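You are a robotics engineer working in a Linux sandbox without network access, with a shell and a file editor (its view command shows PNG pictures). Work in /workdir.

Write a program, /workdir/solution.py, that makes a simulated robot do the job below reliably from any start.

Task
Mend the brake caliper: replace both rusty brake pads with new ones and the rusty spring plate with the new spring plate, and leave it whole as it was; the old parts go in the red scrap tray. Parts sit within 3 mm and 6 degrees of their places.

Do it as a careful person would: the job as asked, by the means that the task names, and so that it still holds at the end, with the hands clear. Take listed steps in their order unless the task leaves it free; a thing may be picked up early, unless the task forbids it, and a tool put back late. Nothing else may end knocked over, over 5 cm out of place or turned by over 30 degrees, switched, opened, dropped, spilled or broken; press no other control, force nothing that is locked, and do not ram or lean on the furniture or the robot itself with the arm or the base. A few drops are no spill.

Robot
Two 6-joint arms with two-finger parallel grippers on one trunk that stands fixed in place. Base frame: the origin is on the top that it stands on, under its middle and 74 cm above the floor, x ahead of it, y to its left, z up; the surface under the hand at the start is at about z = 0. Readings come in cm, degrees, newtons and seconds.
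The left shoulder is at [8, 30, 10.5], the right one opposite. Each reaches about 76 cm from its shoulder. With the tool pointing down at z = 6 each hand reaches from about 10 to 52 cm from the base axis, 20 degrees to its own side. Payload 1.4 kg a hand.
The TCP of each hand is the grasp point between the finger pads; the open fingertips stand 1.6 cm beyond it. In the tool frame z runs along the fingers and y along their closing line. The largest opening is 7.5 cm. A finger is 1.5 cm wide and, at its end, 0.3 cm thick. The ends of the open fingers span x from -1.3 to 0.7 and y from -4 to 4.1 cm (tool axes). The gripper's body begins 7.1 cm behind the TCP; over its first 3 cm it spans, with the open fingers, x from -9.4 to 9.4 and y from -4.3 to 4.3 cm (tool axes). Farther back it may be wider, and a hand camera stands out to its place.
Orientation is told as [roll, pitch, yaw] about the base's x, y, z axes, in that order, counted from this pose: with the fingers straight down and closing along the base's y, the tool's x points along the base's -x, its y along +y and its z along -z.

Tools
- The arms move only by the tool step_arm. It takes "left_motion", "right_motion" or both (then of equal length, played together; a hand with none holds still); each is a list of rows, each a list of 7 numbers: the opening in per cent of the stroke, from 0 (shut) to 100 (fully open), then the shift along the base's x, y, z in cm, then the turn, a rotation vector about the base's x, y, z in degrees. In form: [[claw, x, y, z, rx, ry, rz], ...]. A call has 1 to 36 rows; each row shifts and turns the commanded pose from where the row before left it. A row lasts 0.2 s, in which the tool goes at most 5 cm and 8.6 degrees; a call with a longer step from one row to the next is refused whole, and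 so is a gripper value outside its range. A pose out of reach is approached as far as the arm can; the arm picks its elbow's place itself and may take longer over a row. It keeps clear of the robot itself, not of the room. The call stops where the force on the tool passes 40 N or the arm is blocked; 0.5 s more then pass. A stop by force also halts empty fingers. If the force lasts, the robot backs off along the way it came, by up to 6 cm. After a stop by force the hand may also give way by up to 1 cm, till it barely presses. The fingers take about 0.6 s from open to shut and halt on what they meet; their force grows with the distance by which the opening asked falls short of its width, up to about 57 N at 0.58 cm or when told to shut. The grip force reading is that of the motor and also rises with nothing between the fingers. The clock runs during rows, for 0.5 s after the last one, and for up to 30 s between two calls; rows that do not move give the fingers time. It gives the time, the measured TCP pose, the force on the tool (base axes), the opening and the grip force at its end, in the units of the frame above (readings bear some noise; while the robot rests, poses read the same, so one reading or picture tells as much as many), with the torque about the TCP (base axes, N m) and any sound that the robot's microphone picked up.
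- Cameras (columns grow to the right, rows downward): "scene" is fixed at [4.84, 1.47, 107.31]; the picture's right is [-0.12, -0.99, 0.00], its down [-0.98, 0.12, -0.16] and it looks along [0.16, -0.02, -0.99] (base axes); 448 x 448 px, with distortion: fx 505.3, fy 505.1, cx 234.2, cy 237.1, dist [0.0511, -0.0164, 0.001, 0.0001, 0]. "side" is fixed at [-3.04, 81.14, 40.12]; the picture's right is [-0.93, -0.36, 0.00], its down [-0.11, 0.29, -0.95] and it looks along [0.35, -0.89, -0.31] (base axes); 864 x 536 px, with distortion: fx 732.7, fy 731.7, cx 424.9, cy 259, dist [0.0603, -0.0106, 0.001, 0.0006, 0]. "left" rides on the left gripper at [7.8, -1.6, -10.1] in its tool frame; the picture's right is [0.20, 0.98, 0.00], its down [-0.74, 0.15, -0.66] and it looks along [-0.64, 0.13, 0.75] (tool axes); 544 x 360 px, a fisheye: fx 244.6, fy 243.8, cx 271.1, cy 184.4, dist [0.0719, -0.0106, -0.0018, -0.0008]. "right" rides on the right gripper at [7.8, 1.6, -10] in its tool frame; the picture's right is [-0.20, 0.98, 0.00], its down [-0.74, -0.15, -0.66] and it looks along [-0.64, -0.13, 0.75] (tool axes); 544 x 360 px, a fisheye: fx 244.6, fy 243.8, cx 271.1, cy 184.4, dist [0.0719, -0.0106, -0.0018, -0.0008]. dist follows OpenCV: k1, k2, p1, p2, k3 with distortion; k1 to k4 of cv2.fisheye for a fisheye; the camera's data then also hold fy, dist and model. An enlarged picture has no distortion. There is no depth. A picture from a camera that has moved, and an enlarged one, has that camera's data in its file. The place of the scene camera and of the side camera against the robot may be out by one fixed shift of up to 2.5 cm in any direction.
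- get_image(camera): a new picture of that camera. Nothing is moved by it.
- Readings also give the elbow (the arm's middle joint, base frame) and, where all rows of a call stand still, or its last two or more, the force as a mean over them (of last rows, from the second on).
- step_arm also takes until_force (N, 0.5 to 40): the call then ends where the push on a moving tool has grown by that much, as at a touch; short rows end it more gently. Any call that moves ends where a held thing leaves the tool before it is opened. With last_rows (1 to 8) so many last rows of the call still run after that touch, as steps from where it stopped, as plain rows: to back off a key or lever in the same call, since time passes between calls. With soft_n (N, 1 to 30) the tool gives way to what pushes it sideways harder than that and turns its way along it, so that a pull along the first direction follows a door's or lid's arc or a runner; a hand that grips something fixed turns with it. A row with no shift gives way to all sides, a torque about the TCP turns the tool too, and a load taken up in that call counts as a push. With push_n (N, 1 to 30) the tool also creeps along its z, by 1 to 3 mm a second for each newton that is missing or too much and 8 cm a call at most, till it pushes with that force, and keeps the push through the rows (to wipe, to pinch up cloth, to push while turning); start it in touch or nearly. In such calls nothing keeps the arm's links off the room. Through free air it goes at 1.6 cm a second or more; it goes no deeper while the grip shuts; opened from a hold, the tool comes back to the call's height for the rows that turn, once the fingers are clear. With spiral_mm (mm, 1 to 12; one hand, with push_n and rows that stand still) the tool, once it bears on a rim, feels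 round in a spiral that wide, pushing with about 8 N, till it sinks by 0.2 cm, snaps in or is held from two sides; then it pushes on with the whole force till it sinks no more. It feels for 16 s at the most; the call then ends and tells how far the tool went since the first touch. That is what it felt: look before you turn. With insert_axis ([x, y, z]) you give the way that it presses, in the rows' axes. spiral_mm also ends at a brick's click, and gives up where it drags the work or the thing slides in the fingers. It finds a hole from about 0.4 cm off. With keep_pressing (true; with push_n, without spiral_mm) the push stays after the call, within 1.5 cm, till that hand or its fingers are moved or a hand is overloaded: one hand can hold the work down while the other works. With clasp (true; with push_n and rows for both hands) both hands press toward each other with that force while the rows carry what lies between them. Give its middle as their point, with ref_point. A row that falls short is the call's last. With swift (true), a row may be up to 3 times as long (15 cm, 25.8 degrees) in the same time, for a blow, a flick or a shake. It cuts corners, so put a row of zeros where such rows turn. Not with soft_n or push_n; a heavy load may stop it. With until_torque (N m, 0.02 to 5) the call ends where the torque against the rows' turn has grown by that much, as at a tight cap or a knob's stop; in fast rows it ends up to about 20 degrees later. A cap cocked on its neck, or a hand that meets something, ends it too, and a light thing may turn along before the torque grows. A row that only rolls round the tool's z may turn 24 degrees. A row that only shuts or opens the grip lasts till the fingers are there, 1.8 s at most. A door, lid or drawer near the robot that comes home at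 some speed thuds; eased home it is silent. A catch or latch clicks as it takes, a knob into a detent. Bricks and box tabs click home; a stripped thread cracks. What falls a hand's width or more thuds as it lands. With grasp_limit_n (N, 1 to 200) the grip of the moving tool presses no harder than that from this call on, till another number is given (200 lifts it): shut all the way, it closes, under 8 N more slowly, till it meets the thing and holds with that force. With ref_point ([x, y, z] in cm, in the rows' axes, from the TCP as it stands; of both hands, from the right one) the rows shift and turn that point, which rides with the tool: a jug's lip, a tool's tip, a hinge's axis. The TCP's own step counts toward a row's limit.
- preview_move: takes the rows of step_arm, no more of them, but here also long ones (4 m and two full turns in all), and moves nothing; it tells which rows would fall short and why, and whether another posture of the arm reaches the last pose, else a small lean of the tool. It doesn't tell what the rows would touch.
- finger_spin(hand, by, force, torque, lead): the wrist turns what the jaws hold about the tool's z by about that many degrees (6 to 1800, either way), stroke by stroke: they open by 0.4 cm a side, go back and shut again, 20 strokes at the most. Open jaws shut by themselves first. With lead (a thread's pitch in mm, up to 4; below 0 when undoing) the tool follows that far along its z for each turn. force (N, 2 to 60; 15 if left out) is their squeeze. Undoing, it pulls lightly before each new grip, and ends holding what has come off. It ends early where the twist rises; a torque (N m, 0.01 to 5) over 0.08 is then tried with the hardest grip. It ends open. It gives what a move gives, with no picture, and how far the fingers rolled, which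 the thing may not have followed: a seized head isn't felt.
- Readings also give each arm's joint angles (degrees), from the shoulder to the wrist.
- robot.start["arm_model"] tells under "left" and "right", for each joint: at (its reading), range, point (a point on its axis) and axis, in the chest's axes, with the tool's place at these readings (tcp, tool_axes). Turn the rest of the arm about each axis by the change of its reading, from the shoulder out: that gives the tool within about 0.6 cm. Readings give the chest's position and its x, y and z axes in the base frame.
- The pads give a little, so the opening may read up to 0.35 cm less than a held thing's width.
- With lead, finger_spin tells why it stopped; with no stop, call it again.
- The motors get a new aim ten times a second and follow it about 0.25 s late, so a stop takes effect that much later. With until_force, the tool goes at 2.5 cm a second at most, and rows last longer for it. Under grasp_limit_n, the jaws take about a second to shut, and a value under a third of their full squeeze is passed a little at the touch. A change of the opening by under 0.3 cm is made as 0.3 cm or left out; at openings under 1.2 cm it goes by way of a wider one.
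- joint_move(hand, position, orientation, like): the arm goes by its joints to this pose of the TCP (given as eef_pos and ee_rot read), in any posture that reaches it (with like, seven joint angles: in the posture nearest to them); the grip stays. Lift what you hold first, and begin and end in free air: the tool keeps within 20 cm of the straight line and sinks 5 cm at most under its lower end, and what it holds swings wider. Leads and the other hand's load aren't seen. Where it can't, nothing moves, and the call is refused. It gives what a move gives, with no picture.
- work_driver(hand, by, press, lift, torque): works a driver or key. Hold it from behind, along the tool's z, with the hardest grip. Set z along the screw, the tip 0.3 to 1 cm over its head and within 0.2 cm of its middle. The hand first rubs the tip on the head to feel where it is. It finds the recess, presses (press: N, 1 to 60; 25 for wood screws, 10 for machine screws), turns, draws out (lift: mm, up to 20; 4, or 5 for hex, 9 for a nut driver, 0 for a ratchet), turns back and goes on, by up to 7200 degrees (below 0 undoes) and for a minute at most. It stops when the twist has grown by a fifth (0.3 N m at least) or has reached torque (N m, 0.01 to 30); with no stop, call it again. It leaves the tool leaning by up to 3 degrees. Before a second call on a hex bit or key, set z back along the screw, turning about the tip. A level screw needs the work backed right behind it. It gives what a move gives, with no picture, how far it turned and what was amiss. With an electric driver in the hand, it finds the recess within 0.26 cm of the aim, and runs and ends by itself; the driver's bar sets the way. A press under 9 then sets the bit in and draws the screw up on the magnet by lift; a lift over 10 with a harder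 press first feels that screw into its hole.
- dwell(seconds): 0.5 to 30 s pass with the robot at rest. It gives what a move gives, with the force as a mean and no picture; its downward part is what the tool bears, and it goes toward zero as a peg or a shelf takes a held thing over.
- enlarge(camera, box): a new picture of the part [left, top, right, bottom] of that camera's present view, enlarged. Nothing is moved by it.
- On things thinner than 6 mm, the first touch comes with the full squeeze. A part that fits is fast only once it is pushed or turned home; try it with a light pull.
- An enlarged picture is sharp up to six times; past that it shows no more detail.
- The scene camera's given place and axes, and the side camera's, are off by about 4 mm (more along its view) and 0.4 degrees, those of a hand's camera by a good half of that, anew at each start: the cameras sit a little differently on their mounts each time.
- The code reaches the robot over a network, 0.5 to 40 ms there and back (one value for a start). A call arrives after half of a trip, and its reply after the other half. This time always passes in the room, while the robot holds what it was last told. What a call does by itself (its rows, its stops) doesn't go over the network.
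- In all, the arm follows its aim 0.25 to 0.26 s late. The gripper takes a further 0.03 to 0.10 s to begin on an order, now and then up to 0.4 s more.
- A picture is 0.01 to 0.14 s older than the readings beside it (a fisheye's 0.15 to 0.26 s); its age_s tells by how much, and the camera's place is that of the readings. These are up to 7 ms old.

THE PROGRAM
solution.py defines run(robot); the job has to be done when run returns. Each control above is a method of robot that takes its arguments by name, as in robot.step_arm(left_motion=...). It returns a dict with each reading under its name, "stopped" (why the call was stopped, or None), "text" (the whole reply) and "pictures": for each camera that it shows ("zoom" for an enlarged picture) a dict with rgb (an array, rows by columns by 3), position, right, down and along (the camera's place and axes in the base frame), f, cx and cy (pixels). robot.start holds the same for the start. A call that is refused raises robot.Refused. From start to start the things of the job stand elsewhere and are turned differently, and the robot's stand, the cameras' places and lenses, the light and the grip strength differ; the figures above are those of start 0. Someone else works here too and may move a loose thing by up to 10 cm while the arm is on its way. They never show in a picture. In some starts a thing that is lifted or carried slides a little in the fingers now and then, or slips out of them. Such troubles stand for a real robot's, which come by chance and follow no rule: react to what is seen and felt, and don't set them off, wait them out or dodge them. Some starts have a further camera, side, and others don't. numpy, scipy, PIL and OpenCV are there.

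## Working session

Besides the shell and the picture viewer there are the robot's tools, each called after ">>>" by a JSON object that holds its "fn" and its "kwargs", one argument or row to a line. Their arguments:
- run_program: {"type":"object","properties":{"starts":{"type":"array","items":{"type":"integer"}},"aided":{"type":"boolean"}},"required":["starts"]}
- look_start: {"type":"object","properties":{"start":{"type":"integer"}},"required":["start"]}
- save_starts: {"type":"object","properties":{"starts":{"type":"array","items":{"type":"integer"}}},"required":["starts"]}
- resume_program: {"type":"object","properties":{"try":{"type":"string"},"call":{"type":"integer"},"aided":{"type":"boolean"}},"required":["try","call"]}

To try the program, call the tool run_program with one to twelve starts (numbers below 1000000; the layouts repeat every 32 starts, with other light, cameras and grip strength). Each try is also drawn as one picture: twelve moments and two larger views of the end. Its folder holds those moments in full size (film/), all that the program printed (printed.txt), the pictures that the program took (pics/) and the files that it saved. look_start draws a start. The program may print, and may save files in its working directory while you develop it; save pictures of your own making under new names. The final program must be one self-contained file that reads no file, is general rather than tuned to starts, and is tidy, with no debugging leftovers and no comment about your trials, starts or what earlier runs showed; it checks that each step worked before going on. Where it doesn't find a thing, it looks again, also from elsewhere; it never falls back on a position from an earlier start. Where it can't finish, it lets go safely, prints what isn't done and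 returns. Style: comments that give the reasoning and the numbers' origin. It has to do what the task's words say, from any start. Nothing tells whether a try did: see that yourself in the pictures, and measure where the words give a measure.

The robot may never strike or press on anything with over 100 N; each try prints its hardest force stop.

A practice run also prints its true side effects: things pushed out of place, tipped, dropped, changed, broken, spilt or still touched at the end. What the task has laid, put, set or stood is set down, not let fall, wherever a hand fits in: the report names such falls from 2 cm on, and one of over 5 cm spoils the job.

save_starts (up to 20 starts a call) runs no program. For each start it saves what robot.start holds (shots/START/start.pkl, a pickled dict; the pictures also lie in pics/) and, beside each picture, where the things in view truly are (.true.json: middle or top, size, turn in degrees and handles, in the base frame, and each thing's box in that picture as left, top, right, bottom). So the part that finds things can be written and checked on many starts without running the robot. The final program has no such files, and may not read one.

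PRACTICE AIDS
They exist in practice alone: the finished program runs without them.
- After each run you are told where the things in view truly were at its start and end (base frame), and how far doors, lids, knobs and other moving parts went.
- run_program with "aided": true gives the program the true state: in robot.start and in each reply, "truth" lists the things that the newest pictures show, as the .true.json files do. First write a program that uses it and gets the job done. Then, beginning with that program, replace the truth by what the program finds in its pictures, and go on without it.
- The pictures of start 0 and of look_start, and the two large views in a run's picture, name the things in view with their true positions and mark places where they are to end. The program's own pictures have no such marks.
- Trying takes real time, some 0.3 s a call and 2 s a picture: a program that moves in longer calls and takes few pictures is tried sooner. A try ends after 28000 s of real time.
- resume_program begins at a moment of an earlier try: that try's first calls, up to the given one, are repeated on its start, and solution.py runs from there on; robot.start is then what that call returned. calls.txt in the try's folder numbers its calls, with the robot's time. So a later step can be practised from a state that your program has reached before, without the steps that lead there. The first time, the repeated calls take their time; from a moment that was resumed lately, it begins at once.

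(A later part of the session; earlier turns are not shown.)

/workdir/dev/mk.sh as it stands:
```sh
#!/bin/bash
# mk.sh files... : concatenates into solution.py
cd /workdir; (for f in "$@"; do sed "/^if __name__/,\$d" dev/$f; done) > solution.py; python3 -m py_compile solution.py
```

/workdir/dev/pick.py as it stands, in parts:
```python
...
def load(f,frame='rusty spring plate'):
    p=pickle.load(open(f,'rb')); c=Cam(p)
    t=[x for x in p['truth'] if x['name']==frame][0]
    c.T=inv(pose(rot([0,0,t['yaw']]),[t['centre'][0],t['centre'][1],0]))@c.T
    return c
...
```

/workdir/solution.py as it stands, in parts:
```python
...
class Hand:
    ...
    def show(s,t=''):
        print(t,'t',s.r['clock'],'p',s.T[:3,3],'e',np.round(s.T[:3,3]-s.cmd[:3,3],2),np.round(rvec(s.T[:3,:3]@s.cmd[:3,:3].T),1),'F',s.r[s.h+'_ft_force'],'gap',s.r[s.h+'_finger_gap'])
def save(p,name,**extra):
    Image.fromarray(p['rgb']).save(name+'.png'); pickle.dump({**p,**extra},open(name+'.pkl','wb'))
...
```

View /workdir/dev/m.png

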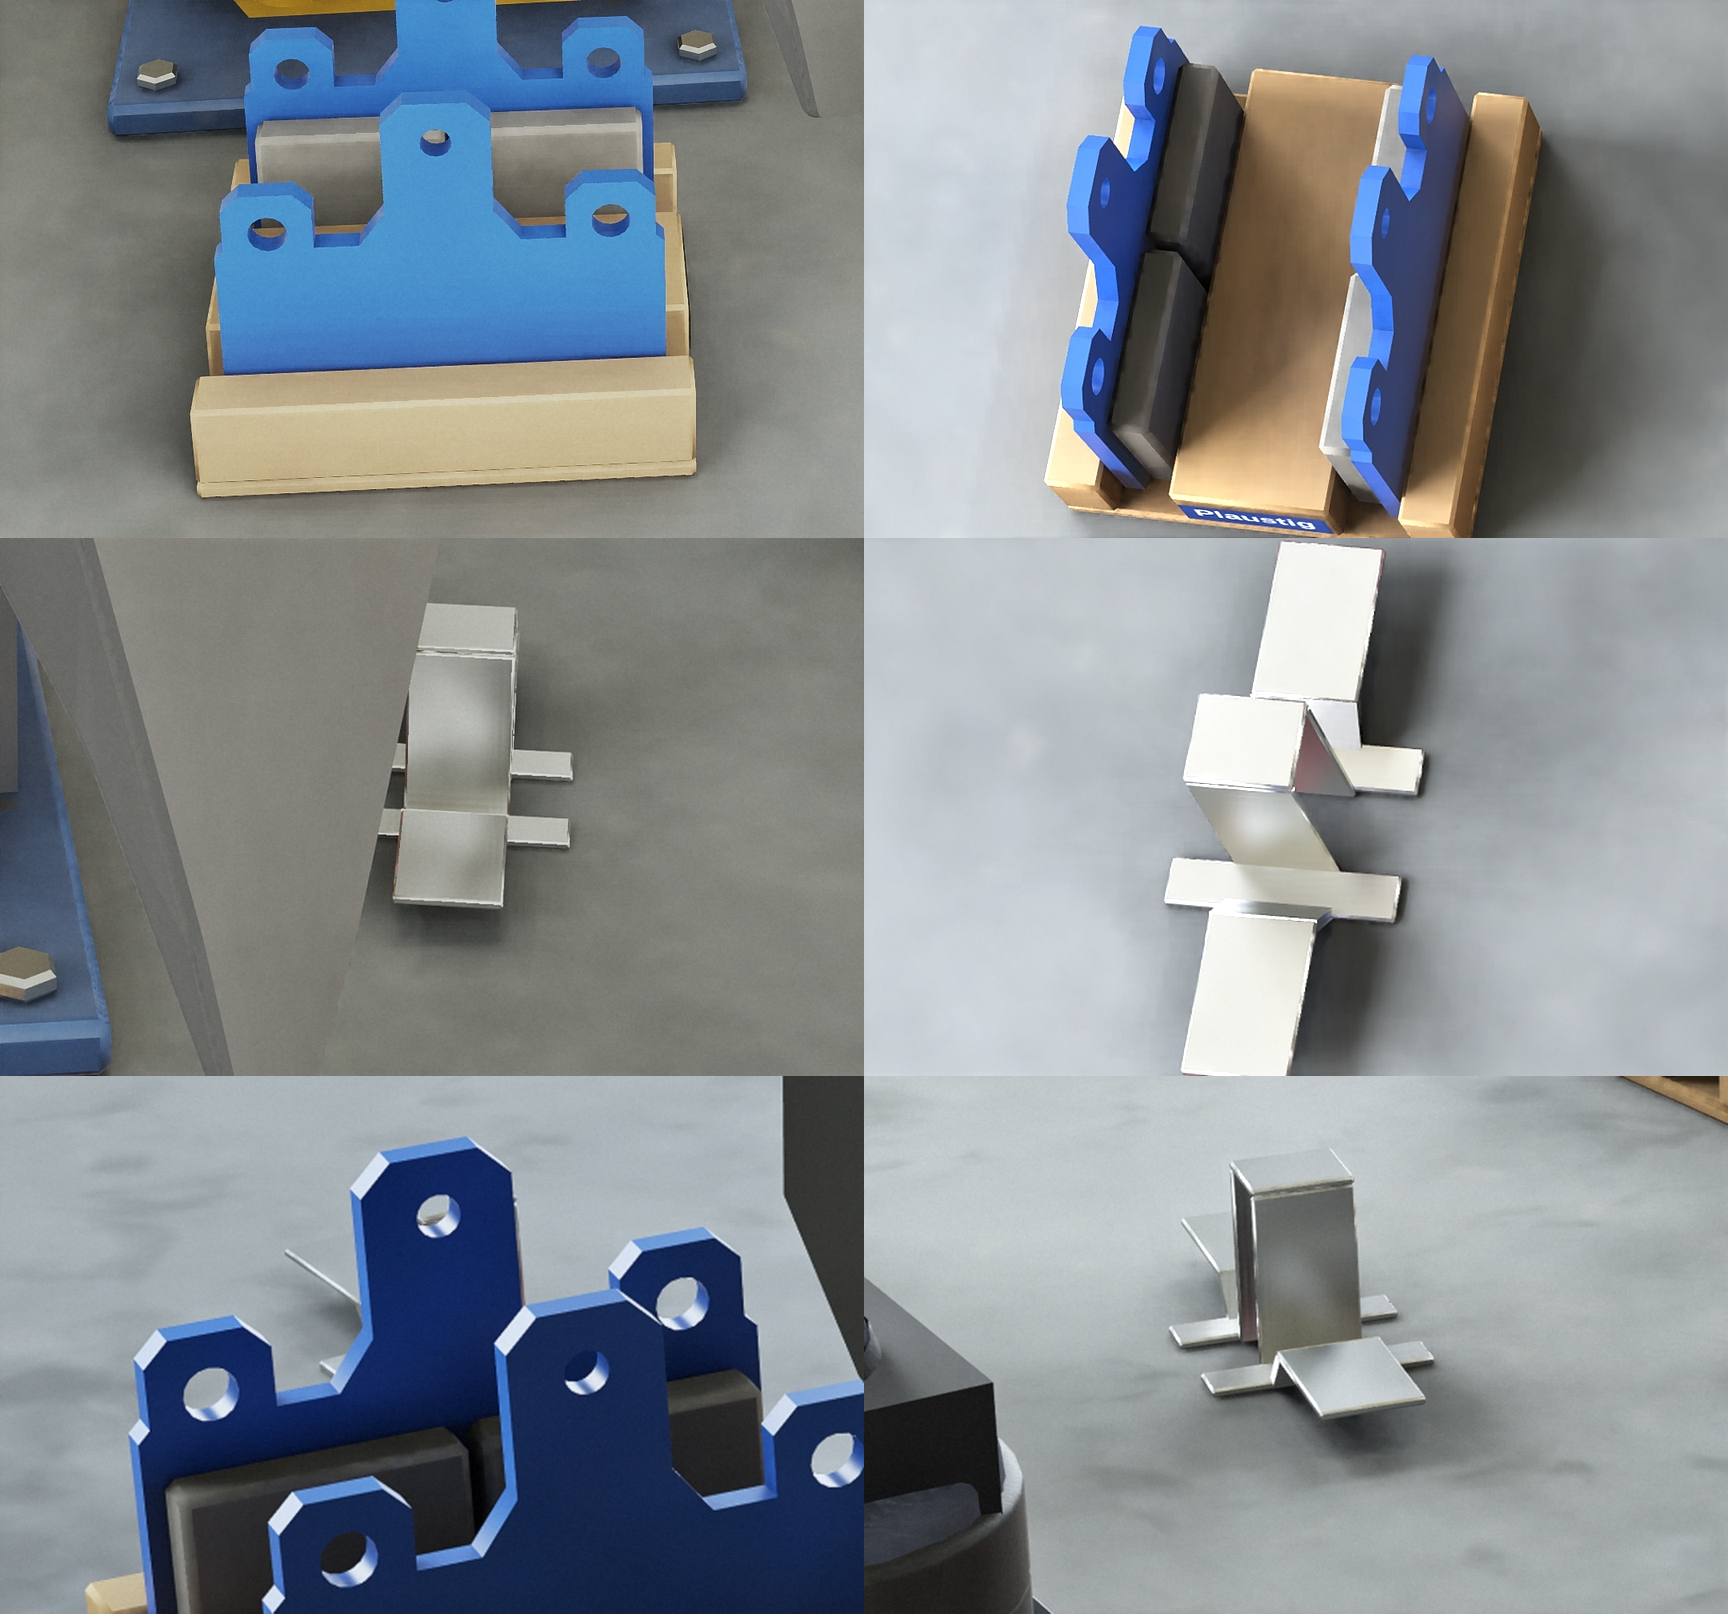

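```bash
cd /workdir; mkdir -p src
cat > src/a_geom.py <<'E'
import cv2
import numpy as np
from scipy.spatial import ConvexHull
from scipy.spatial.transform import Rotation


# ---------------------------------------------------------------------------
# Poses (4 x 4 matrices; cm and degrees)
# ---------------------------------------------------------------------------

DOWN = np.diag([-1.0, 1.0, -1.0])  # the tool's axes at roll = pitch = yaw = 0


def rot(v):
    """The matrix of a rotation vector."""
    return cv2.Rodrigues(np.radians(np.asarray(v, float)))[0]


def rvec(R):
    """The rotation vector of a matrix."""
    return np.degrees(Rotation.from_matrix(R[:3, :3]).as_rotvec())


def pose(p=(0, 0, 0), R=None):
    T = np.eye(4)
    T[:3, 3] = p
    if R is not None:
        T[:3, :3] = R
    return T


def move(x=0.0, y=0.0, z=0.0):
    return pose((x, y, z))


def turn(x=0.0, y=0.0, z=0.0):
    return pose(R=rot((x, y, z)))


def flat(x, y, yaw, z=0.0):
    return pose((x, y, z), rot((0, 0, yaw)))


def inv(T):
    return pose(-T[:3, :3].T @ T[:3, 3], T[:3, :3].T)


def apply(T, P):
    return np.asarray(P, float) @ T[:3, :3].T + T[:3, 3]


def yaw_of(T):
    return np.degrees(np.arctan2(T[1, 0] - T[0, 1], T[0, 0] + T[1, 1]))


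def norm(v):
    return float(np.linalg.norm(v))


def unit(v):
    v = np.asarray(v, float)
    return v / (np.linalg.norm(v, axis=-1, keepdims=True) + 1e-12)


def square(M):
    """The rotation nearest to a matrix of rounded axes."""
    u, _, v = np.linalg.svd(np.asarray(M, float))
    return u @ v


def gap(A, B):
    """Shift and turn (in the frame that both are given in) from pose A to pose B."""
    return np.r_[B[:3, 3] - A[:3, 3], rvec(B[:3, :3] @ A[:3, :3].T)]


def nudge(T, d):
    """Pose T after the shift and turn d, the inverse of gap."""
    return pose(T[:3, 3] + d[:3], rot(d[3:]) @ T[:3, :3])


def twist(d):
    return pose(d[:3], rot(d[3:]))


def tilt_of(T):
    return np.degrees(np.arccos(np.clip(T[2, 2], -1, 1)))


E
cat > src/b_cam.py <<'E'
# ---------------------------------------------------------------------------
# Pictures
# ---------------------------------------------------------------------------

class Picture:
    """A picture with its lens model; T is the camera's pose (x right, y down, z along)."""

    def __init__(self, data):
        self.rgb = np.ascontiguousarray(data["rgb"][..., :3])
        self.h, self.w = self.rgb.shape[:2]
        self.T = pose(data["position"], square(np.array([data["right"], data["down"], data["along"]]).T))
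        self.f = np.array([data["f"], data.get("fy", data["f"])], float)
        self.c = np.array([data["cx"], data["cy"]], float)
        self.model = data.get("model")
        self.k = np.array(data.get("dist", [0] * 5), float)
        self._features = {}

    def _fisheye(self, t):
        t2, k = np.minimum(t * t, 2.5), self.k
        return 1 + t2 * (k[0] + t2 * (k[1] + t2 * (k[2] + t2 * k[3])))

    def pixels(self, X):
        """Where points, given in the camera's frame, appear."""
        if self.model == "fisheye":
            r = np.hypot(X[..., 0], X[..., 1]) + 1e-9
            t = np.arctan2(r, X[..., 2])
            return X[..., :2] * (t * self._fisheye(t) / r)[..., None] * self.f + self.c
        u = X[..., :2] / np.maximum(X[..., 2:], 1e-3)
        if self.model:
            k, x, y = self.k, u[..., :1], u[..., 1:]
            r2 = np.minimum(x * x + y * y, 1.5)
            skew = np.concatenate([2 * k[2] * x * y + k[3] * (r2 + 2 * x * x),
                                   k[2] * (r2 + 2 * y * y) + 2 * k[3] * x * y], -1)
            u = u * (1 + r2 * (k[0] + r2 * (k[1] + r2 * k[4]))) + np.clip(skew, -0.02, 0.02)
        return u * self.f + self.c

    def project(self, P):
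        return self.pixels(apply(inv(self.T), P))

    def rays(self, uv):
        """The unit directions, in the camera's frame, in which pixels look."""
        d = (np.asarray(uv, float) - self.c) / self.f
        if self.model == "fisheye":
            r = np.linalg.norm(d, axis=-1, keepdims=True) + 1e-9
            t = r
            for _ in range(7):
                t = r / self._fisheye(t)
            return np.concatenate([d / r * np.sin(t), np.cos(t)], -1)
        u, one = d, np.ones_like(d[..., :1])
        for _ in range(5 if self.model else 0):
            u = u + d - (self.pixels(np.concatenate([u, one], -1)) - self.c) / self.f
        return unit(np.concatenate([u, one], -1))

    def on_level(self, uv, z):
        """Where the pixels' rays meet the level plane at height z."""
        d = self.rays(uv) @ self.T[:3, :3].T
        return self.T[:3, 3] + d * (z - self.T[2, 3]) / np.minimum(d[..., 2:], -1e-3)

    def inside(self, uv, border=3):
        ok = (uv[..., 0] > border) & (uv[..., 0] < self.w - 1 - border)
        ok &= (uv[..., 1] > border) & (uv[..., 1] < self.h - 1 - border)
        if self.model == "fisheye":  # the image circle ends just inside the picture's width
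            ok &= np.linalg.norm(uv - self.c, axis=-1) < 0.48 * self.w
        return ok

    def features(self, blur):
        """Lightness, yellowness and redness; the last two hardly change with the light."""
        if blur not in self._features:
            rgb = cv2.GaussianBlur(self.rgb.astype(np.float32), (0, 0), blur)
            self._features[blur] = tint(rgb)
        return self._features[blur]


def tint(rgb):
    r, g, b = rgb[..., 0], rgb[..., 1], rgb[..., 2]
    mean = (r + g + b) / 3 + 20  # the 20 keeps the grain of dark parts down
    return np.stack([np.log(mean), (0.5 * (r + g) - b) / mean, (r - g) / mean], -1).astype(np.float32)


def sample(image, uv):
    """Bilinear lookup at an array (n, m, 2) of pixels."""
    uv = np.asarray(uv, np.float32)
    return cv2.remap(image, uv[..., 0], uv[..., 1], cv2.INTER_LINEAR, borderMode=cv2.BORDER_REPLICATE)


E
cat > src/c_shape.py <<'E'
# ---------------------------------------------------------------------------
# Shapes: unions of convex solids
# ---------------------------------------------------------------------------

GREY, YELLOW, NAVY, BLUE, RUST, BLACK, STEEL, WOOD, RED, FINGER, VAGUE = range(11)
# Typical colours of those materials. VAGUE solids only hide things; their edges are not used.
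TINTS = tint(np.array([(120, 120, 120), (180, 130, 25), (50, 70, 115), (25, 85, 190), (125, 72, 52),
                       (30, 30, 30), (180, 180, 180), (205, 165, 110), (170, 45, 45), (70, 70, 70),
                       (70, 70, 70)], np.float32))


class Shape:
    def __init__(self, solids):
        planes, first, ends, sides, material, corners = [], [], [], [], [], []
        for stuff, points in solids:
            hull = ConvexHull(points)
            eq = hull.equations
            same = (np.abs(eq[:, None] - eq[None]).max(-1) < 1e-5).argmax(1)
            kept, face = np.unique(same, return_inverse=True)
            for i, simplex in enumerate(hull.simplices):
                for k, j in enumerate(hull.neighbors[i]):
                    if i < j and face[i] != face[j] and stuff != VAGUE:
                        ends.append(np.delete(simplex, k) + len(corners))
                        sides.append((face[i] + len(planes), face[j] + len(planes)))
            first.append(len(planes))
            planes.extend(eq[kept])
            material.extend([stuff] * len(kept))
            corners.extend(points)
        self.planes, self.first = np.array(planes, np.float32), np.array(first)
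        self.ends, self.sides = np.array(ends, int).reshape(-1, 2), np.array(sides, int).reshape(-1, 2)
        self.material, self.corners = np.array(material), np.array(corners, float)
        self.solid = np.repeat(np.arange(len(first)), np.diff(np.r_[first, len(planes)]))
        self.middle = (self.corners.min(0) + self.corners.max(0)) / 2
        self.radius = np.linalg.norm(self.corners - self.middle, axis=1).max()

    def cast(self, origin, dirs):
        """Distance to the first hit (inf for none) and the plane hit, for rays in the shape's frame."""
        depth, plane = np.full(len(dirs), np.inf), np.zeros(len(dirs), int)
        to = self.middle - origin
        along = dirs @ to
        near = np.flatnonzero((to @ to - along ** 2 < self.radius ** 2) & (along > -self.radius))
        height = (self.planes[:, :3] @ origin + self.planes[:, 3]).astype(np.float32)
        for i in range(0, len(near), 2000):
            part = near[i:i + 2000]
            rate = self.planes[:, :3] @ dirs[part].T.astype(np.float32)
            rate[np.abs(rate) < 1e-7] = 1e-7
            t = -height[:, None] / rate
            into = np.where(rate < 0, t, -np.inf)
            enter = np.maximum.reduceat(into, self.first)
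            leave = np.minimum.reduceat(np.where(rate > 0, t, np.inf), self.first)
            enter[(enter > leave) | (enter < 0)] = np.inf
            solid = enter.argmin(0)
            depth[part] = enter.min(0)
            plane[part] = np.where(self.solid[:, None] == solid, into, -np.inf).argmax(0)
        return depth, plane

    def distance(self, P):
        """A lower bound of the points' distance from the shape; negative inside it."""
        height = self.planes[:, :3] @ P.T + self.planes[:, 3:]
        return np.maximum.reduceat(height, self.first).min(0)


def block(stuff, x, y, z):
    return [(stuff, np.array([(a, b, c) for a in x for b in y for c in z], float))]


def plate(stuff, x, profile):
    """A convex profile of (y, z) points, drawn out along x."""
    return [(stuff, np.array([(a, b, c) for a in x for b, c in profile], float))]


def bevelled(stuff, x, y, z, bevel):
    """A block with its upper edges cut off."""
    top = block(stuff, (x[0] + bevel, x[1] - bevel), (y[0] + bevel, y[1] - bevel), z[1:])[0][1]
    return [(stuff, np.vstack([block(stuff, x, y, (z[0], z[1] - bevel))[0][1], top]))]


def turned(stuff, rings, y, z, n=20):
    """A body of revolution about a line along x; rings are (x, radius)."""
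    a = np.arange(n) * 2 * np.pi / n
    return [(stuff, np.vstack([np.c_[np.full(n, x), y + r * np.cos(a), z + r * np.sin(a)] for x, r in rings]))]


def mirrored(solids, *axes):
    for axis in axes:
        flip = np.where(np.arange(3) == axis, -1, 1)
        solids = solids + [(stuff, points * flip) for stuff, points in solids]
    return solids


def placed(solids, T):
    return [(stuff, apply(T, points)) for stuff, points in solids]


E
cat > src/e_track.py <<'E'
# ---------------------------------------------------------------------------
# Fitting shapes to pictures by their edges
# ---------------------------------------------------------------------------

def cast(things, dirs):
    """Depth, material and normal of what rays meet; things are (shape, pose in the camera's frame)."""
    depth, stuff, normal = np.full(len(dirs), np.inf), np.full(len(dirs), GREY), np.zeros((len(dirs), 3))
    for shape, T in things:
        d, plane = shape.cast(inv(T)[:3, 3], dirs @ T[:3, :3])
        hit = d < depth
        depth[hit], stuff[hit] = d[hit], shape.material[plane[hit]]
        normal[hit] = shape.planes[plane[hit], :3] @ T[:3, :3].T
    return depth, stuff, normal


class Edges:
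    """Points along those edges of a shape that a picture should show."""

    def __init__(self, pic, shape, T, others=(), count=500):
        eye = inv(T)[:3, 3]
        facing = (shape.planes[:, :3] @ eye + shape.planes[:, 3] > 0)[shape.sides]
        normals = shape.planes[shape.sides, :3]
        sharp = (normals[:, 0] * normals[:, 1]).sum(1) < 0.88
        ends = shape.ends[(facing[:, 0] != facing[:, 1]) | (facing.all(1) & sharp)]
        # Cut the edges finely, then thin the pieces in view out to an even spacing in the picture.
        a, b = shape.corners[ends[:, 0]], shape.corners[ends[:, 1]]
        length = np.linalg.norm(b - a, axis=1)
        away = max(norm(eye - shape.middle) - 0.5 * shape.radius, 6.0)
        pieces = np.ceil(length / max(3 * away / pic.f[0], 0.04)).astype(int)
        edge = np.repeat(np.arange(len(ends)), pieces)
        share = (np.arange(len(edge)) - np.repeat(np.cumsum(pieces) - pieces, pieces) + 0.5) / pieces[edge]
        step = (b - a)[edge]
        P = a[edge] + step * share[:, None]
        X = apply(T, P)
        uv = pic.pixels(X)
        tangent = pic.pixels(apply(T, P + step / pieces[edge, None])) - uv
        size = np.linalg.norm(tangent, axis=1) * (pic.inside(uv, 5) & (X[:, 2] > 1))
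        spacing = max(size.sum() / (2.2 * count), 2.5)
        keep = np.flatnonzero(np.diff(np.floor(np.r_[0, np.cumsum(size)] / spacing)) > 0)
        P, X, uv, across = P[keep], X[keep], uv[keep], unit(tangent[keep, ::-1] * (1, -1))
        # An edge shows where nothing hides it and the two sides of it differ.
        things, far = [(shape, T), *others], np.linalg.norm(X, axis=1)
        side = max(0.6, 0.02 * pic.f[0] / away)
        d0, s0, n0 = cast(things, pic.rays(uv - side * across))
        d1, s1, n1 = cast(things, pic.rays(uv + side * across))
        near = np.minimum(d0, d1)
        jump = np.maximum(d0, d1) > near + 0.5
        shows = (np.abs(near - far) < 0.1 + 5 * side * far / pic.f[0])
        shows &= jump | (s0 != s1) | ((n0 * n1).sum(1) < 0.88)
        self.P, self.uv, self.across = P[shows], uv[shows], across[shows]
        self.source = ends[edge[keep]][shows], share[keep][shows]
        self.before, self.after = s0[shows], s1[shows]
        self.change = TINTS[self.after] - TINTS[self.before]
        self.spacing = spacing

    def strength(self, slope):
        """How well slopes (point, place, feature) across the edges suit the materials beside them."""
        hue = self.change[:, 1:]
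        coloured = np.linalg.norm(hue, axis=1) > 0.25
        along = (slope[..., 1:] * unit(hue)[:, None].astype(np.float32)).sum(-1)
        light = np.abs(slope[..., 0])
        # Between colours, the hue must change the right way; elsewhere any change counts.
        by_hue = np.maximum(along + 0.25 * light, 0)
        by_light = np.sqrt(light ** 2 + 0.3 * (slope[..., 1:] ** 2).sum(-1))
        return np.where(coloured[:, None], by_hue, 0.8 * by_light)

    def candidates(self, pic, reach, blur):
        """The offsets (pixels) and weights of the likely edges across each point."""
        step = max(0.5, blur / 2)
        at = np.arange(-np.ceil(reach / step) - 2, np.ceil(reach / step) + 3) * step
        line = self.uv[:, None] + at[None, :, None] * self.across[:, None]
        aside = (self.across[:, ::-1] * (1, -1) * min(0.33 * self.spacing, 3))[:, None]
        image = pic.features(blur)
        profile = sum(sample(image, line + k * aside) for k in (-1, 0, 1)) / 3
        s = self.strength((profile[:, 2:] - profile[:, :-2]) * (1.25 * (blur + 0.5) / step))
        left, mid, right = s[:, :-2], s[:, 1:-1], s[:, 2:]
        peak = (mid > left) & (mid >= right) & pic.inside(line[:, 2:-2], 1)
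        offset = at[2:-2] + step * 0.5 * (left - right) / np.minimum(left - 2 * mid + right, -1e-9)
        weight = np.where(peak, mid ** 2 / (mid ** 2 + 0.12 ** 2), 0)
        best = np.argsort(-weight, axis=1)[:, :6]
        return np.take_along_axis(np.where(peak, offset, 0), best, 1), np.take_along_axis(weight, best, 1)

    def rates(self, pic, T, moved):
        """Pixels across each edge by which it goes when pose T becomes one of the poses 'moved'."""
        base = pic.pixels(apply(T, self.P))
        return np.stack([((pic.pixels(apply(M, self.P)) - base) * self.across).sum(1) for M in moved], 1)


def match(offset, weight, at, width):
    """Each point's likeliest edge offset near 'at', and the belief that there is one."""
    like = weight * np.exp(-0.5 * ((offset - at[:, None]) / width) ** 2)
    total = like.sum(1)
    return (like * offset).sum(1) / (total + 1e-9), total / (total + 0.15), like.max(1)


E
cat > dev/model0.py <<'E'
P0=dict(bx=8.4,by=8.7,bz=0.95,bb=0.12,wi=2.7,wo=3.9,wy0=5.2,wz1=4.0,wy1=7.2,wz2=8.5,wy2=6.5,wt=9.4,wy3=3.2,wz3=9.0,wy4=2.85,wz4=5.9,wy5=1.8,wz5=4.8,
 bri=5.15,brz=7.0,brt=9.2,brc=0.3,bro=7.2,brz2=8.4,bry2=6.5,ab=6.2,abx=1.2,
 ky=3.8,kz=4.2,kr=2.0,kx1=5.6,kx2=6.3,kr2=1.6,dx=0.9,dy=8.0,dz=6.6,hy=6.33,hz=6.5,hr=0.68,hx=4.35,
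 pw=5.0,pt=0.5,pz1=5.2,pe1=2.8,pe2=4.85,pez=6.6,pec=0.4,tw=1.2,tz=8.8,tc=0.4,tz2=6.1,tw2=1.8,pz2=5.25,pbc=0.4,lt=1.0,ly=4.65,lz0=0.3,lz=4.4,lb=0.12,padx=2.55,padz=2.8,
 pr=0.275,ph=0.65,phl=2.2,pl=8.5,ptip=0.6,pinx=4.05,pinz=8.4,piny=3.8,
 sx=0.85,sy=0.78,sz=3.4,cx=1.95,cy0=0.85,cy1=1.65,st=0.1,swy=2.0,swz=0.7,swe=4.9,swz2=0.7,swx=0.87,sprz=7.2,
 ox=5.0,oy=5.6,oz=2.4,oi=3.75,om=1.85,ob=0.1,hpx=3.55)
def caliper(p):
    g=type('G',(),p)
    wall=plate(YELLOW,(g.wi,g.wo),[(g.wy4,g.bz),(g.wy0,g.bz),(g.wy1,g.wz1),(g.wy1,g.wz2),(g.wy2,g.wt),(g.wy3,g.wt),(g.wy4,g.wz3)])
    wall+=plate(YELLOW,(g.wi,g.wo),[(g.wy5,g.bz),(g.wy4,g.bz),(g.wy4,g.wz4),(g.wy5,g.wz5)])
    wall+=turned(YELLOW,[(g.wo,g.kr),(g.kx1,g.kr),(g.kx2,g.kr2)],g.ky,g.kz)
    wall+=turned(BLACK,[(g.wo,g.hr),(g.hx,g.hr)],g.hy,g.hz,6)
    wall+=block(YELLOW,(g.abx,g.wi),(g.bri,g.ab),(g.bz,g.brz))
    br=plate(YELLOW,(-g.wi,g.wi),[(g.bri,g.brz),(g.bro,g.brz),(g.bro,g.brz2),(g.bry2,g.brt),(g.bri+g.brc,g.brt),(g.bri,g.brt-g.brc)])
    return (bevelled(NAVY,(-g.bx,g.bx),(-g.by,g.by),(0,g.bz),g.bb)+mirrored(wall,0,1)+mirrored(br,1)
      +mirrored(block(YELLOW,(g.wi,g.wo),(-g.wy5,g.wy5),(g.bz,g.wz5)),0)+block(BLACK,(-g.dx,g.dx),(-g.dy,g.dy),(g.bz,g.dz)))
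def pad(p,c):
    g=type('G',(),p); x=(-g.pt,0)
    s=plate(c,x,[(-g.pw+g.pbc,0),(g.pw-g.pbc,0),(g.pw,g.pbc),(-g.pw,g.pbc),(g.pw,g.pz1),(-g.pw,g.pz1),(g.pe2,g.pz2+.15),(-g.pe2,g.pz2+.15)][:6])
    s+=plate(c,x,[(-g.tw,g.pz1),(g.tw,g.pz1),(g.tw,g.tz-g.tc),(g.tw-g.tc,g.tz),(g.tc-g.tw,g.tz),(-g.tw,g.tz-g.tc)])
    h=plate(c,x,[(g.tw,g.pz1),(g.tw2,g.pz1),(g.tw,g.tz2)])
    h+=plate(c,x,[(g.pe1,g.pz1),(g.pe2,g.pz1),(g.pe2,g.pez-g.pec),(g.pe2-g.pec,g.pez),(g.pe1+g.pec,g.pez),(g.pe1,g.pez-g.pec)])
    return s+mirrored(h,1)+bevelled(BLACK,(-g.pt-g.lt,-g.pt),(-g.ly,g.ly),(g.lz0,g.lz),g.lb)
def pin(p):
    g=type('G',(),p)
    return turned(BLACK,[(0,g.ph),(g.phl,g.ph)],0,0)+turned(STEEL,[(0,g.pr),(g.ptip-g.pl,g.pr),(-g.pl,0.04)],0,0)
def spring(p,c):
    g=type('G',(),p)
    h=block(c,(-g.cx,g.cx),(g.cy0,g.cy1),(0,g.st))+plate(c,(-g.swx,g.swx),[(g.cy1,0),(g.cy1-g.st,g.st),(g.swy-.05,g.swz),(g.swy,g.swz-g.st)])
    h+=plate(c,(-g.swx,g.swx),[(g.swy-.05,g.swz),(g.swy,g.swz-g.st),(g.swe,g.swz2-g.st),(g.swe,g.swz2)])
    return block(c,(-g.sx,g.sx),(-g.sy,g.sy),(0,g.sz))+mirrored(h,1)
def holder(p):
    g=type('G',(),p); y=(-g.oy,g.oy)
    return block(WOOD,(-g.ox,g.ox),y,(0,0.4))+bevelled(WOOD,(-g.om,g.om),y,(0.4,g.oz),g.ob)+mirrored(bevelled(WOOD,(g.oi,g.ox),y,(0.4,g.oz),g.ob),0)
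def assembly(p):
    g=type('G',(),p); s=caliper(p)+mirrored(placed(pad(p,RUST),move(g.padx,0,g.padz)),0)
    return s+mirrored(placed(pin(p),move(g.pinx,g.piny,g.pinz)),1)+placed(spring(p,RUST),move(0,0,g.sprz))
def rack(p):
    return holder(p)+mirrored(placed(pad(p,BLUE),move(p['hpx'],0,0.4)),0)
E
cat > dev/lib.py <<'E'
import glob,pickle,sys,time,json,os
from PIL import Image
for _f in sorted(glob.glob('/workdir/src/*.py')): exec(compile(open(_f).read(),_f,'exec'))
np.set_printoptions(precision=2,suppress=True,linewidth=170)
def draw(pic,shape,T,others=(),scale=1,img=None,count=2500,col=(0,255,0)):
    e=Edges(pic,shape,T,others,count)
    im=cv2.resize(pic.rgb,None,fx=scale,fy=scale,interpolation=cv2.INTER_CUBIC) if img is None else img
    for u in (e.uv+.5)*scale-.5: im[int(round(u[1])),int(round(u[0]))]=col
    return im
def mont(ims,cols,out='/workdir/dev/m.png'):
    w=max(i.shape[1] for i in ims);h=max(i.shape[0] for i in ims)
    W=np.zeros((h*((len(ims)+cols-1)//cols),w*cols,3),np.uint8)
    for j,i in enumerate(ims): W[(j//cols)*h:(j//cols)*h+i.shape[0],(j%cols)*w:(j%cols)*w+i.shape[1]]=i
    Image.fromarray(W).save(out)
def true_pose(truth,name,k=0):
    t=[x for x in truth if x['name']==name][k]
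    return flat(t['centre'][0],t['centre'][1],t['yaw'])
E
cat > dev/fit0.py <<'E'
exec(open('/workdir/dev/lib.py').read()); exec(open('/workdir/dev/model0.py').read())
def shift_search(pic,shape,T,reach,blur,others=()):
    e=Edges(pic,shape,T,others,400); F=pic.features(blur)
    gx=cv2.Sobel(F,cv2.CV_32F,1,0)*(2.5*(blur+.5)/8); gy=cv2.Sobel(F,cv2.CV_32F,0,1)*(2.5*(blur+.5)/8)
    a=np.arange(-reach,reach+1,blur); D=np.stack(np.meshgrid(a,a),-1).reshape(-1,2)
    uv=e.uv[:,None]+D[None]; n=e.across.astype(np.float32)
    s=e.strength(sample(gx,uv)*n[:,:1,None]+sample(gy,uv)*n[:,1:,None])
    sc=(s*s/(s*s+.15**2)).mean(0); d=D[sc.argmax()]
    c=e.uv.mean(0); r0,r1=pic.rays(c),pic.rays(c+d)
    return pose(R=rot(np.degrees(np.cross(r0,r1))))@T
def refine(pic,shape,T,widths,others=(),prior=(1,1,1,3,3,3)):
    T0=T
    for w in widths:
        e=Edges(pic,shape,T,others,900); off,wt=e.candidates(pic,2.5*w,max(0.7,w/3))
        J=e.rates(pic,T,[T@twist(d) for d in np.eye(6)*0.01])/0.01
        x=np.zeros(6); x0=gap(np.eye(4),inv(T0)@T); L=np.diag(1/np.square(prior))
        for k in range(6):
            d,b,q=match(off,wt,J@x,w*(1-0.07*k)); b=b/(w*w*10)
            x=np.linalg.solve(J.T@(J*b[:,None])+L,J.T@(b*d)-L@x0)
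        T=T@twist(x)
    return T,q.mean()
if __name__=='__main__':
    S=Shape(assembly(P0)); ims=[]
    for f in ['runs/006_start29/cal_side.pkl','runs/006_start24/cal_side.pkl','runs/006_start5/cal_side.pkl','runs/006_start30/cal_side.pkl']:
        d=pickle.load(open(f,'rb')); pic=Picture(d); T=inv(pic.T)@true_pose(d['truth'],'rusty spring plate')
        t=time.time(); T=shift_search(pic,S,T,100,4); t1=time.time(); T,q=refine(pic,S,T,[6,4,2.5,1.5],prior=(2,2,2,.5,.5,.5)); print(q,t1-t,time.time()-t1)
        ims.append(draw(pic,S,T))
    mont(ims,2)
E
python3 dev/fit0.py
```

```text
0.31403381304016914 0.11290693283081055 0.12160706520080566
0.3803554892789705 0.10803723335266113 0.10976290702819824
0.2990867610660193 0.06538796424865723 0.10660958290100098
0.24899110712307146 0.06866145133972168 0.10501217842102051
```

View /workdir/dev/m.png

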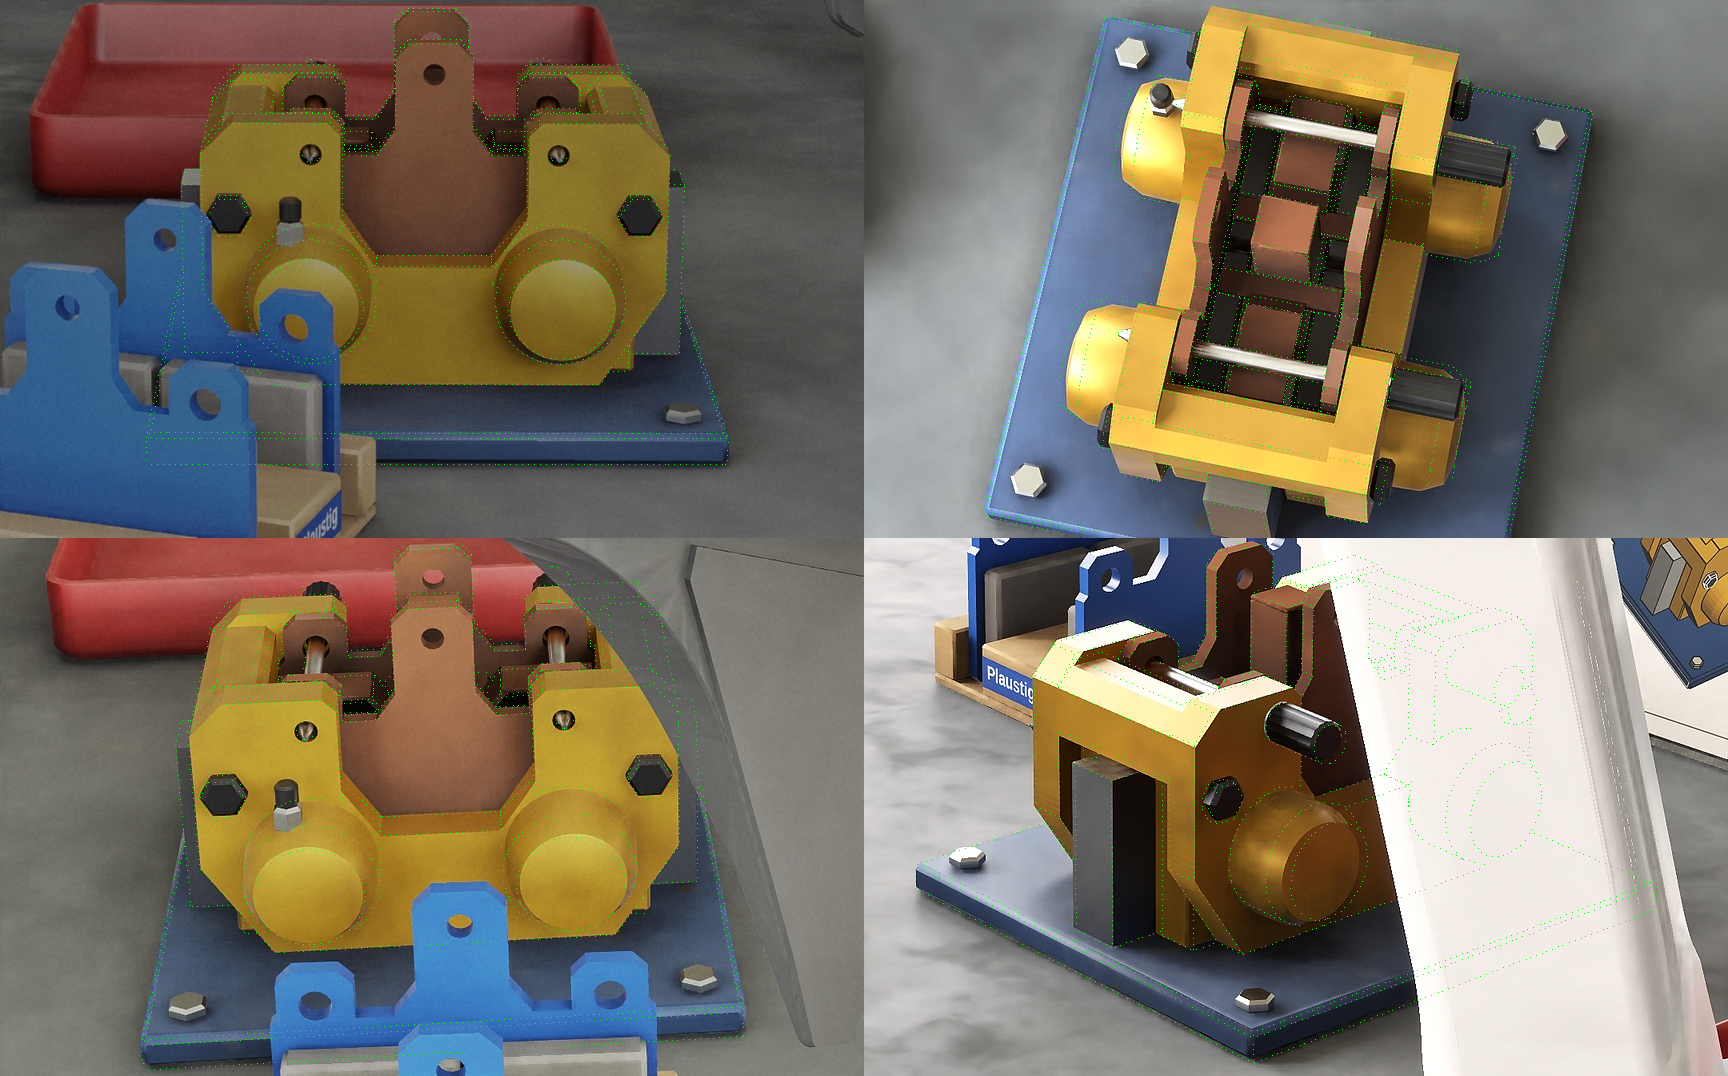

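```bash
cd /workdir; cat > dev/mk.sh <<'E'
#!/bin/bash
cd /workdir; cat "$@" > solution.py; python3 -m py_compile solution.py
E
cat > src/f_chain.py <<'E'
# ---------------------------------------------------------------------------
# An arm's geometry
# ---------------------------------------------------------------------------

JOINTS = [0, 1, 3, 4, 5, 6]  # the third of the seven readings is no joint


def read_pose(reply, side):
    R = Rotation.from_euler("xyz", reply[side + "_ee_rot"], degrees=True).as_matrix()
    return pose(reply[side + "_eef_pos"], R @ DOWN)


def tool(p, yaw, lean=0.0, roll=0.0):
    """A tool pose: the hand camera looks along 'yaw', and the fingers lean that way."""
    return pose(p, rot((0, 0, yaw)) @ rot((0, -lean, 0)) @ rot((roll, 0, 0)) @ DOWN)


class Chain:
    def __init__(self, start, side):
        model, chest = start["arm_model"][side], pose(start["chest position"], square(np.array(start["chest axes"]).T))
        self.home = np.array(model["at"])[JOINTS]
        self.low, self.high = np.array(model["range"])[JOINTS].T
        self.points = apply(chest, np.array(model["point"])[JOINTS])
        self.axes = unit(np.array(model["axis"])[JOINTS]) @ chest[:3, :3].T
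        self.rest = chest @ pose(model["tcp"], square(np.array(model["tool_axes"]).T))
        self.base = self.points[0]

    def walk(self, q):
        """The tool's pose, and each joint's point and axis, at joint angles q."""
        R, p, points, axes = np.eye(3), np.zeros(3), [], []
        for point, axis, angle in zip(self.points, self.axes, q - self.home):
            points.append(R @ point + p)
            axes.append(R @ axis)
            R = R @ rot(axis * angle)
            p = points[-1] - R @ point
        return pose(p, R) @ self.rest, np.array(points), np.array(axes)

    def forward(self, q):
        return self.walk(q)[0]

    def margin(self, q):
        return np.minimum(q - self.low, self.high - q).min()

    def solve(self, T, q=None):
        """Joint angles for pose T, and their least distance from a limit (very low if out of reach)."""
        if q is None:
            q = self.home.copy()
            to, was = T[:3, 3] - 24 * T[:3, 2] - self.base, self.rest[:3, 3] - self.base
            q[0] += np.degrees(np.arctan2(to[1], to[0]) - np.arctan2(was[1], was[0])) * self.axes[0, 2]
        q = np.array(q, float)
        for _ in range(30):
            F, points, axes = self.walk(q)
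            d = gap(F, T)
            miss = np.r_[d[:3], 20 * np.radians(d[3:])]  # a radian counts as the hand's length
            if norm(miss) < 0.005:
                return q, self.margin(q)
            J = np.vstack([np.cross(axes, F[:3, 3] - points).T, 20 * axes.T])
            step = np.degrees(np.linalg.solve(J.T @ J + 0.3 * np.eye(6), J.T @ miss))
            q += step * min(1, 30 / np.abs(step).max())
        return q, -90.0


E
cat > dev/x_base.py <<'E'
import pickle, time
from PIL import Image
np.set_printoptions(precision=2,suppress=True,linewidth=170)
class Hand:
    def __init__(s,robot,h):
        s.robot=robot; s.h=h; s.r=robot.start; s.T=read_pose(s.r,h); s.cmd=s.T.copy(); s.claw=100
        s.chain=Chain(robot.start,h); s.q=s.chain.home.copy()
    def rows(s,rows,**k):
        s.r=s.robot.step_arm(**{s.h+'_motion':[[float(x) for x in r] for r in rows]},**k); s.T=read_pose(s.r,s.h); s.q=np.array(s.r[s.h+'_joint angles'])[JOINTS]
        for r in rows: s.cmd=nudge(s.cmd,np.array(r[1:]))
        if s.r['stopped']: print('STOP',s.r['stopped'])
        for l in s.r['text'].split('\n'):
            if 'reach' in l or 'sound' in l: print(l)
    def go(s,*Ts,v=3,w=7,rest=1,**k):
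        rows=[]; A=s.cmd
        for T in Ts:
            d=gap(A,T); n=max(1,int(np.ceil(max(norm(d[:3])/v,norm(d[3:])/w))))
            rows+=[[s.claw,*(d/n)]]*n; A=T
        rows+=[[s.claw,0,0,0,0,0,0]]*rest
        for i in range(0,len(rows),36): s.rows(rows[i:i+36],**k)
    def jgo(s,T,zmin=15):
        q0=s.chain.solve(s.cmd,s.q)[0]; q1=s.chain.solve(T)[0]; n=int(np.abs(q1-q0).max()/5)+1
        s.go(*[s.chain.forward(q0+(q1-q0)*k/n) for k in range(1,n+1)],v=4,w=8,rest=2)
    def show(s,t=''):
        print(t,'t',s.r['clock'],'p',s.T[:3,3],'e',gap(s.cmd,s.T),'F',s.r[s.h+'_ft_force'],'gap',s.r[s.h+'_finger_gap'])
def save(p,name,**extra):
    pickle.dump({**p,**extra},open(name+'.pkl','wb'))
E
cat > dev/x3.py <<'E'
def run(robot):
    L=Hand(robot,'left'); R=Hand(robot,'right'); tr=robot.start['truth']
    def find(n): return np.array([x for x in tr if x['name']==n][0]['centre'])
    cal=find('rusty spring plate')*[1,1,0]+[0,0,6]; leaf=find('leaflet')
    ly=np.radians([x for x in tr if x['name']=='leaflet'][0]['yaw']+90); ln=np.array([np.cos(ly),np.sin(ly),0])
    rng=np.random.default_rng(int(leaf[0]*10)); k=[0]
    park={'left':tool([22,50,22],50,25),'right':tool([22,-50,22],-50,25)}
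    L.jgo(park['left']); R.jgo(park['right'])
    def snap(h,c,rad,tag):
        p=robot.get_image(camera=h.h)['pictures'][h.h]; ex=dict(truth=tr,q=h.q,tool=h.T,side=h.h,cmd=h.cmd,F=h.r[h.h+'_ft_force'],gap=h.r[h.h+'_finger_gap'],what=tag)
        save(p,f'v{k[0]:02d}',**ex); pic=Picture(p); uv=pic.project(c); r=rad/norm(c-pic.T[:3,3])*pic.f[0]
        box=[int(max(0,uv[0]-r)),int(max(0,uv[1]-r)),int(min(pic.w,uv[0]+r)),int(min(pic.h,uv[1]+r))]
        try: save(robot.enlarge(camera=h.h,box=box)['pictures']['zoom'],f'z{k[0]:02d}',**ex)
        except robot.Refused as e: print(e)
        k[0]+=1
    for h in ([L,R] if cal[1]>0 else [R]):
        mount=inv(read_pose(robot.start,h.h))@Picture(robot.start['pictures'][h.h]).T
        pic=Picture(robot.start['pictures'][h.h])
        jobs=[('cal',cal,8,14)]
        if h is L or cal[1]<0: jobs+=[('hold',find('pad holder')+[0,0,3],7,5),('spr',find('new spring plate'),5,4)]
        for tag,c,rad,n in jobs:
            got=0
            for tries in range(20000):
                T=tool([c[0]+rng.uniform(-16,16),c[1]+rng.uniform(-16,16),rng.uniform(15.5,22)],rng.uniform(-180,180),rng.uniform(-30,30),rng.uniform(-30,30))
                pic.T=T@mount; uv=pic.project(c)
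                if not(170<uv[0]<370 and 50<uv[1]<125) or pic.T[2,3]<18 or (T[:3,3]-leaf)@ln>-13 or np.hypot(*T[:2,3])<16 or np.hypot(*pic.T[:2,3])<14: continue
                q,m=h.chain.solve(T)
                if m<5: continue
                q0=h.chain.solve(h.cmd,h.q)[0]; path=[h.chain.forward(q0+(q-q0)*t) for t in np.linspace(0,1,12)]
                if any(P[2,3]<15.3 or (P@mount)[2,3]<17 or ((P[:3,3]-leaf)@ln>-11 and norm((P[:3,3]-leaf)[:2])<30) or np.hypot(*P[:2,3])<14 for P in path): continue
                h.jgo(T); snap(h,c,rad,tag); got+=1
                if got==n: break
        h.jgo(park[h.h])
        for claw in (100,60,25,0):
            h.claw=claw; h.go(h.cmd,rest=6)
            ex=dict(tool=h.T,side=h.h,gap=h.r[h.h+'_finger_gap'],what='finger')
            save(robot.get_image(camera=h.h)['pictures'][h.h],f'f{h.h}{claw}',**ex)
            save(robot.enlarge(camera=h.h,box=[170,110,370,310])['pictures']['zoom'],f'fz{h.h}{claw}',**ex)
    pickle.dump(robot.start,open('start.pkl','wb'))
E
dev/mk.sh src/a_geom.py src/b_cam.py src/f_chain.py dev/x_base.py dev/x3.py
```

```text
(no output)
```

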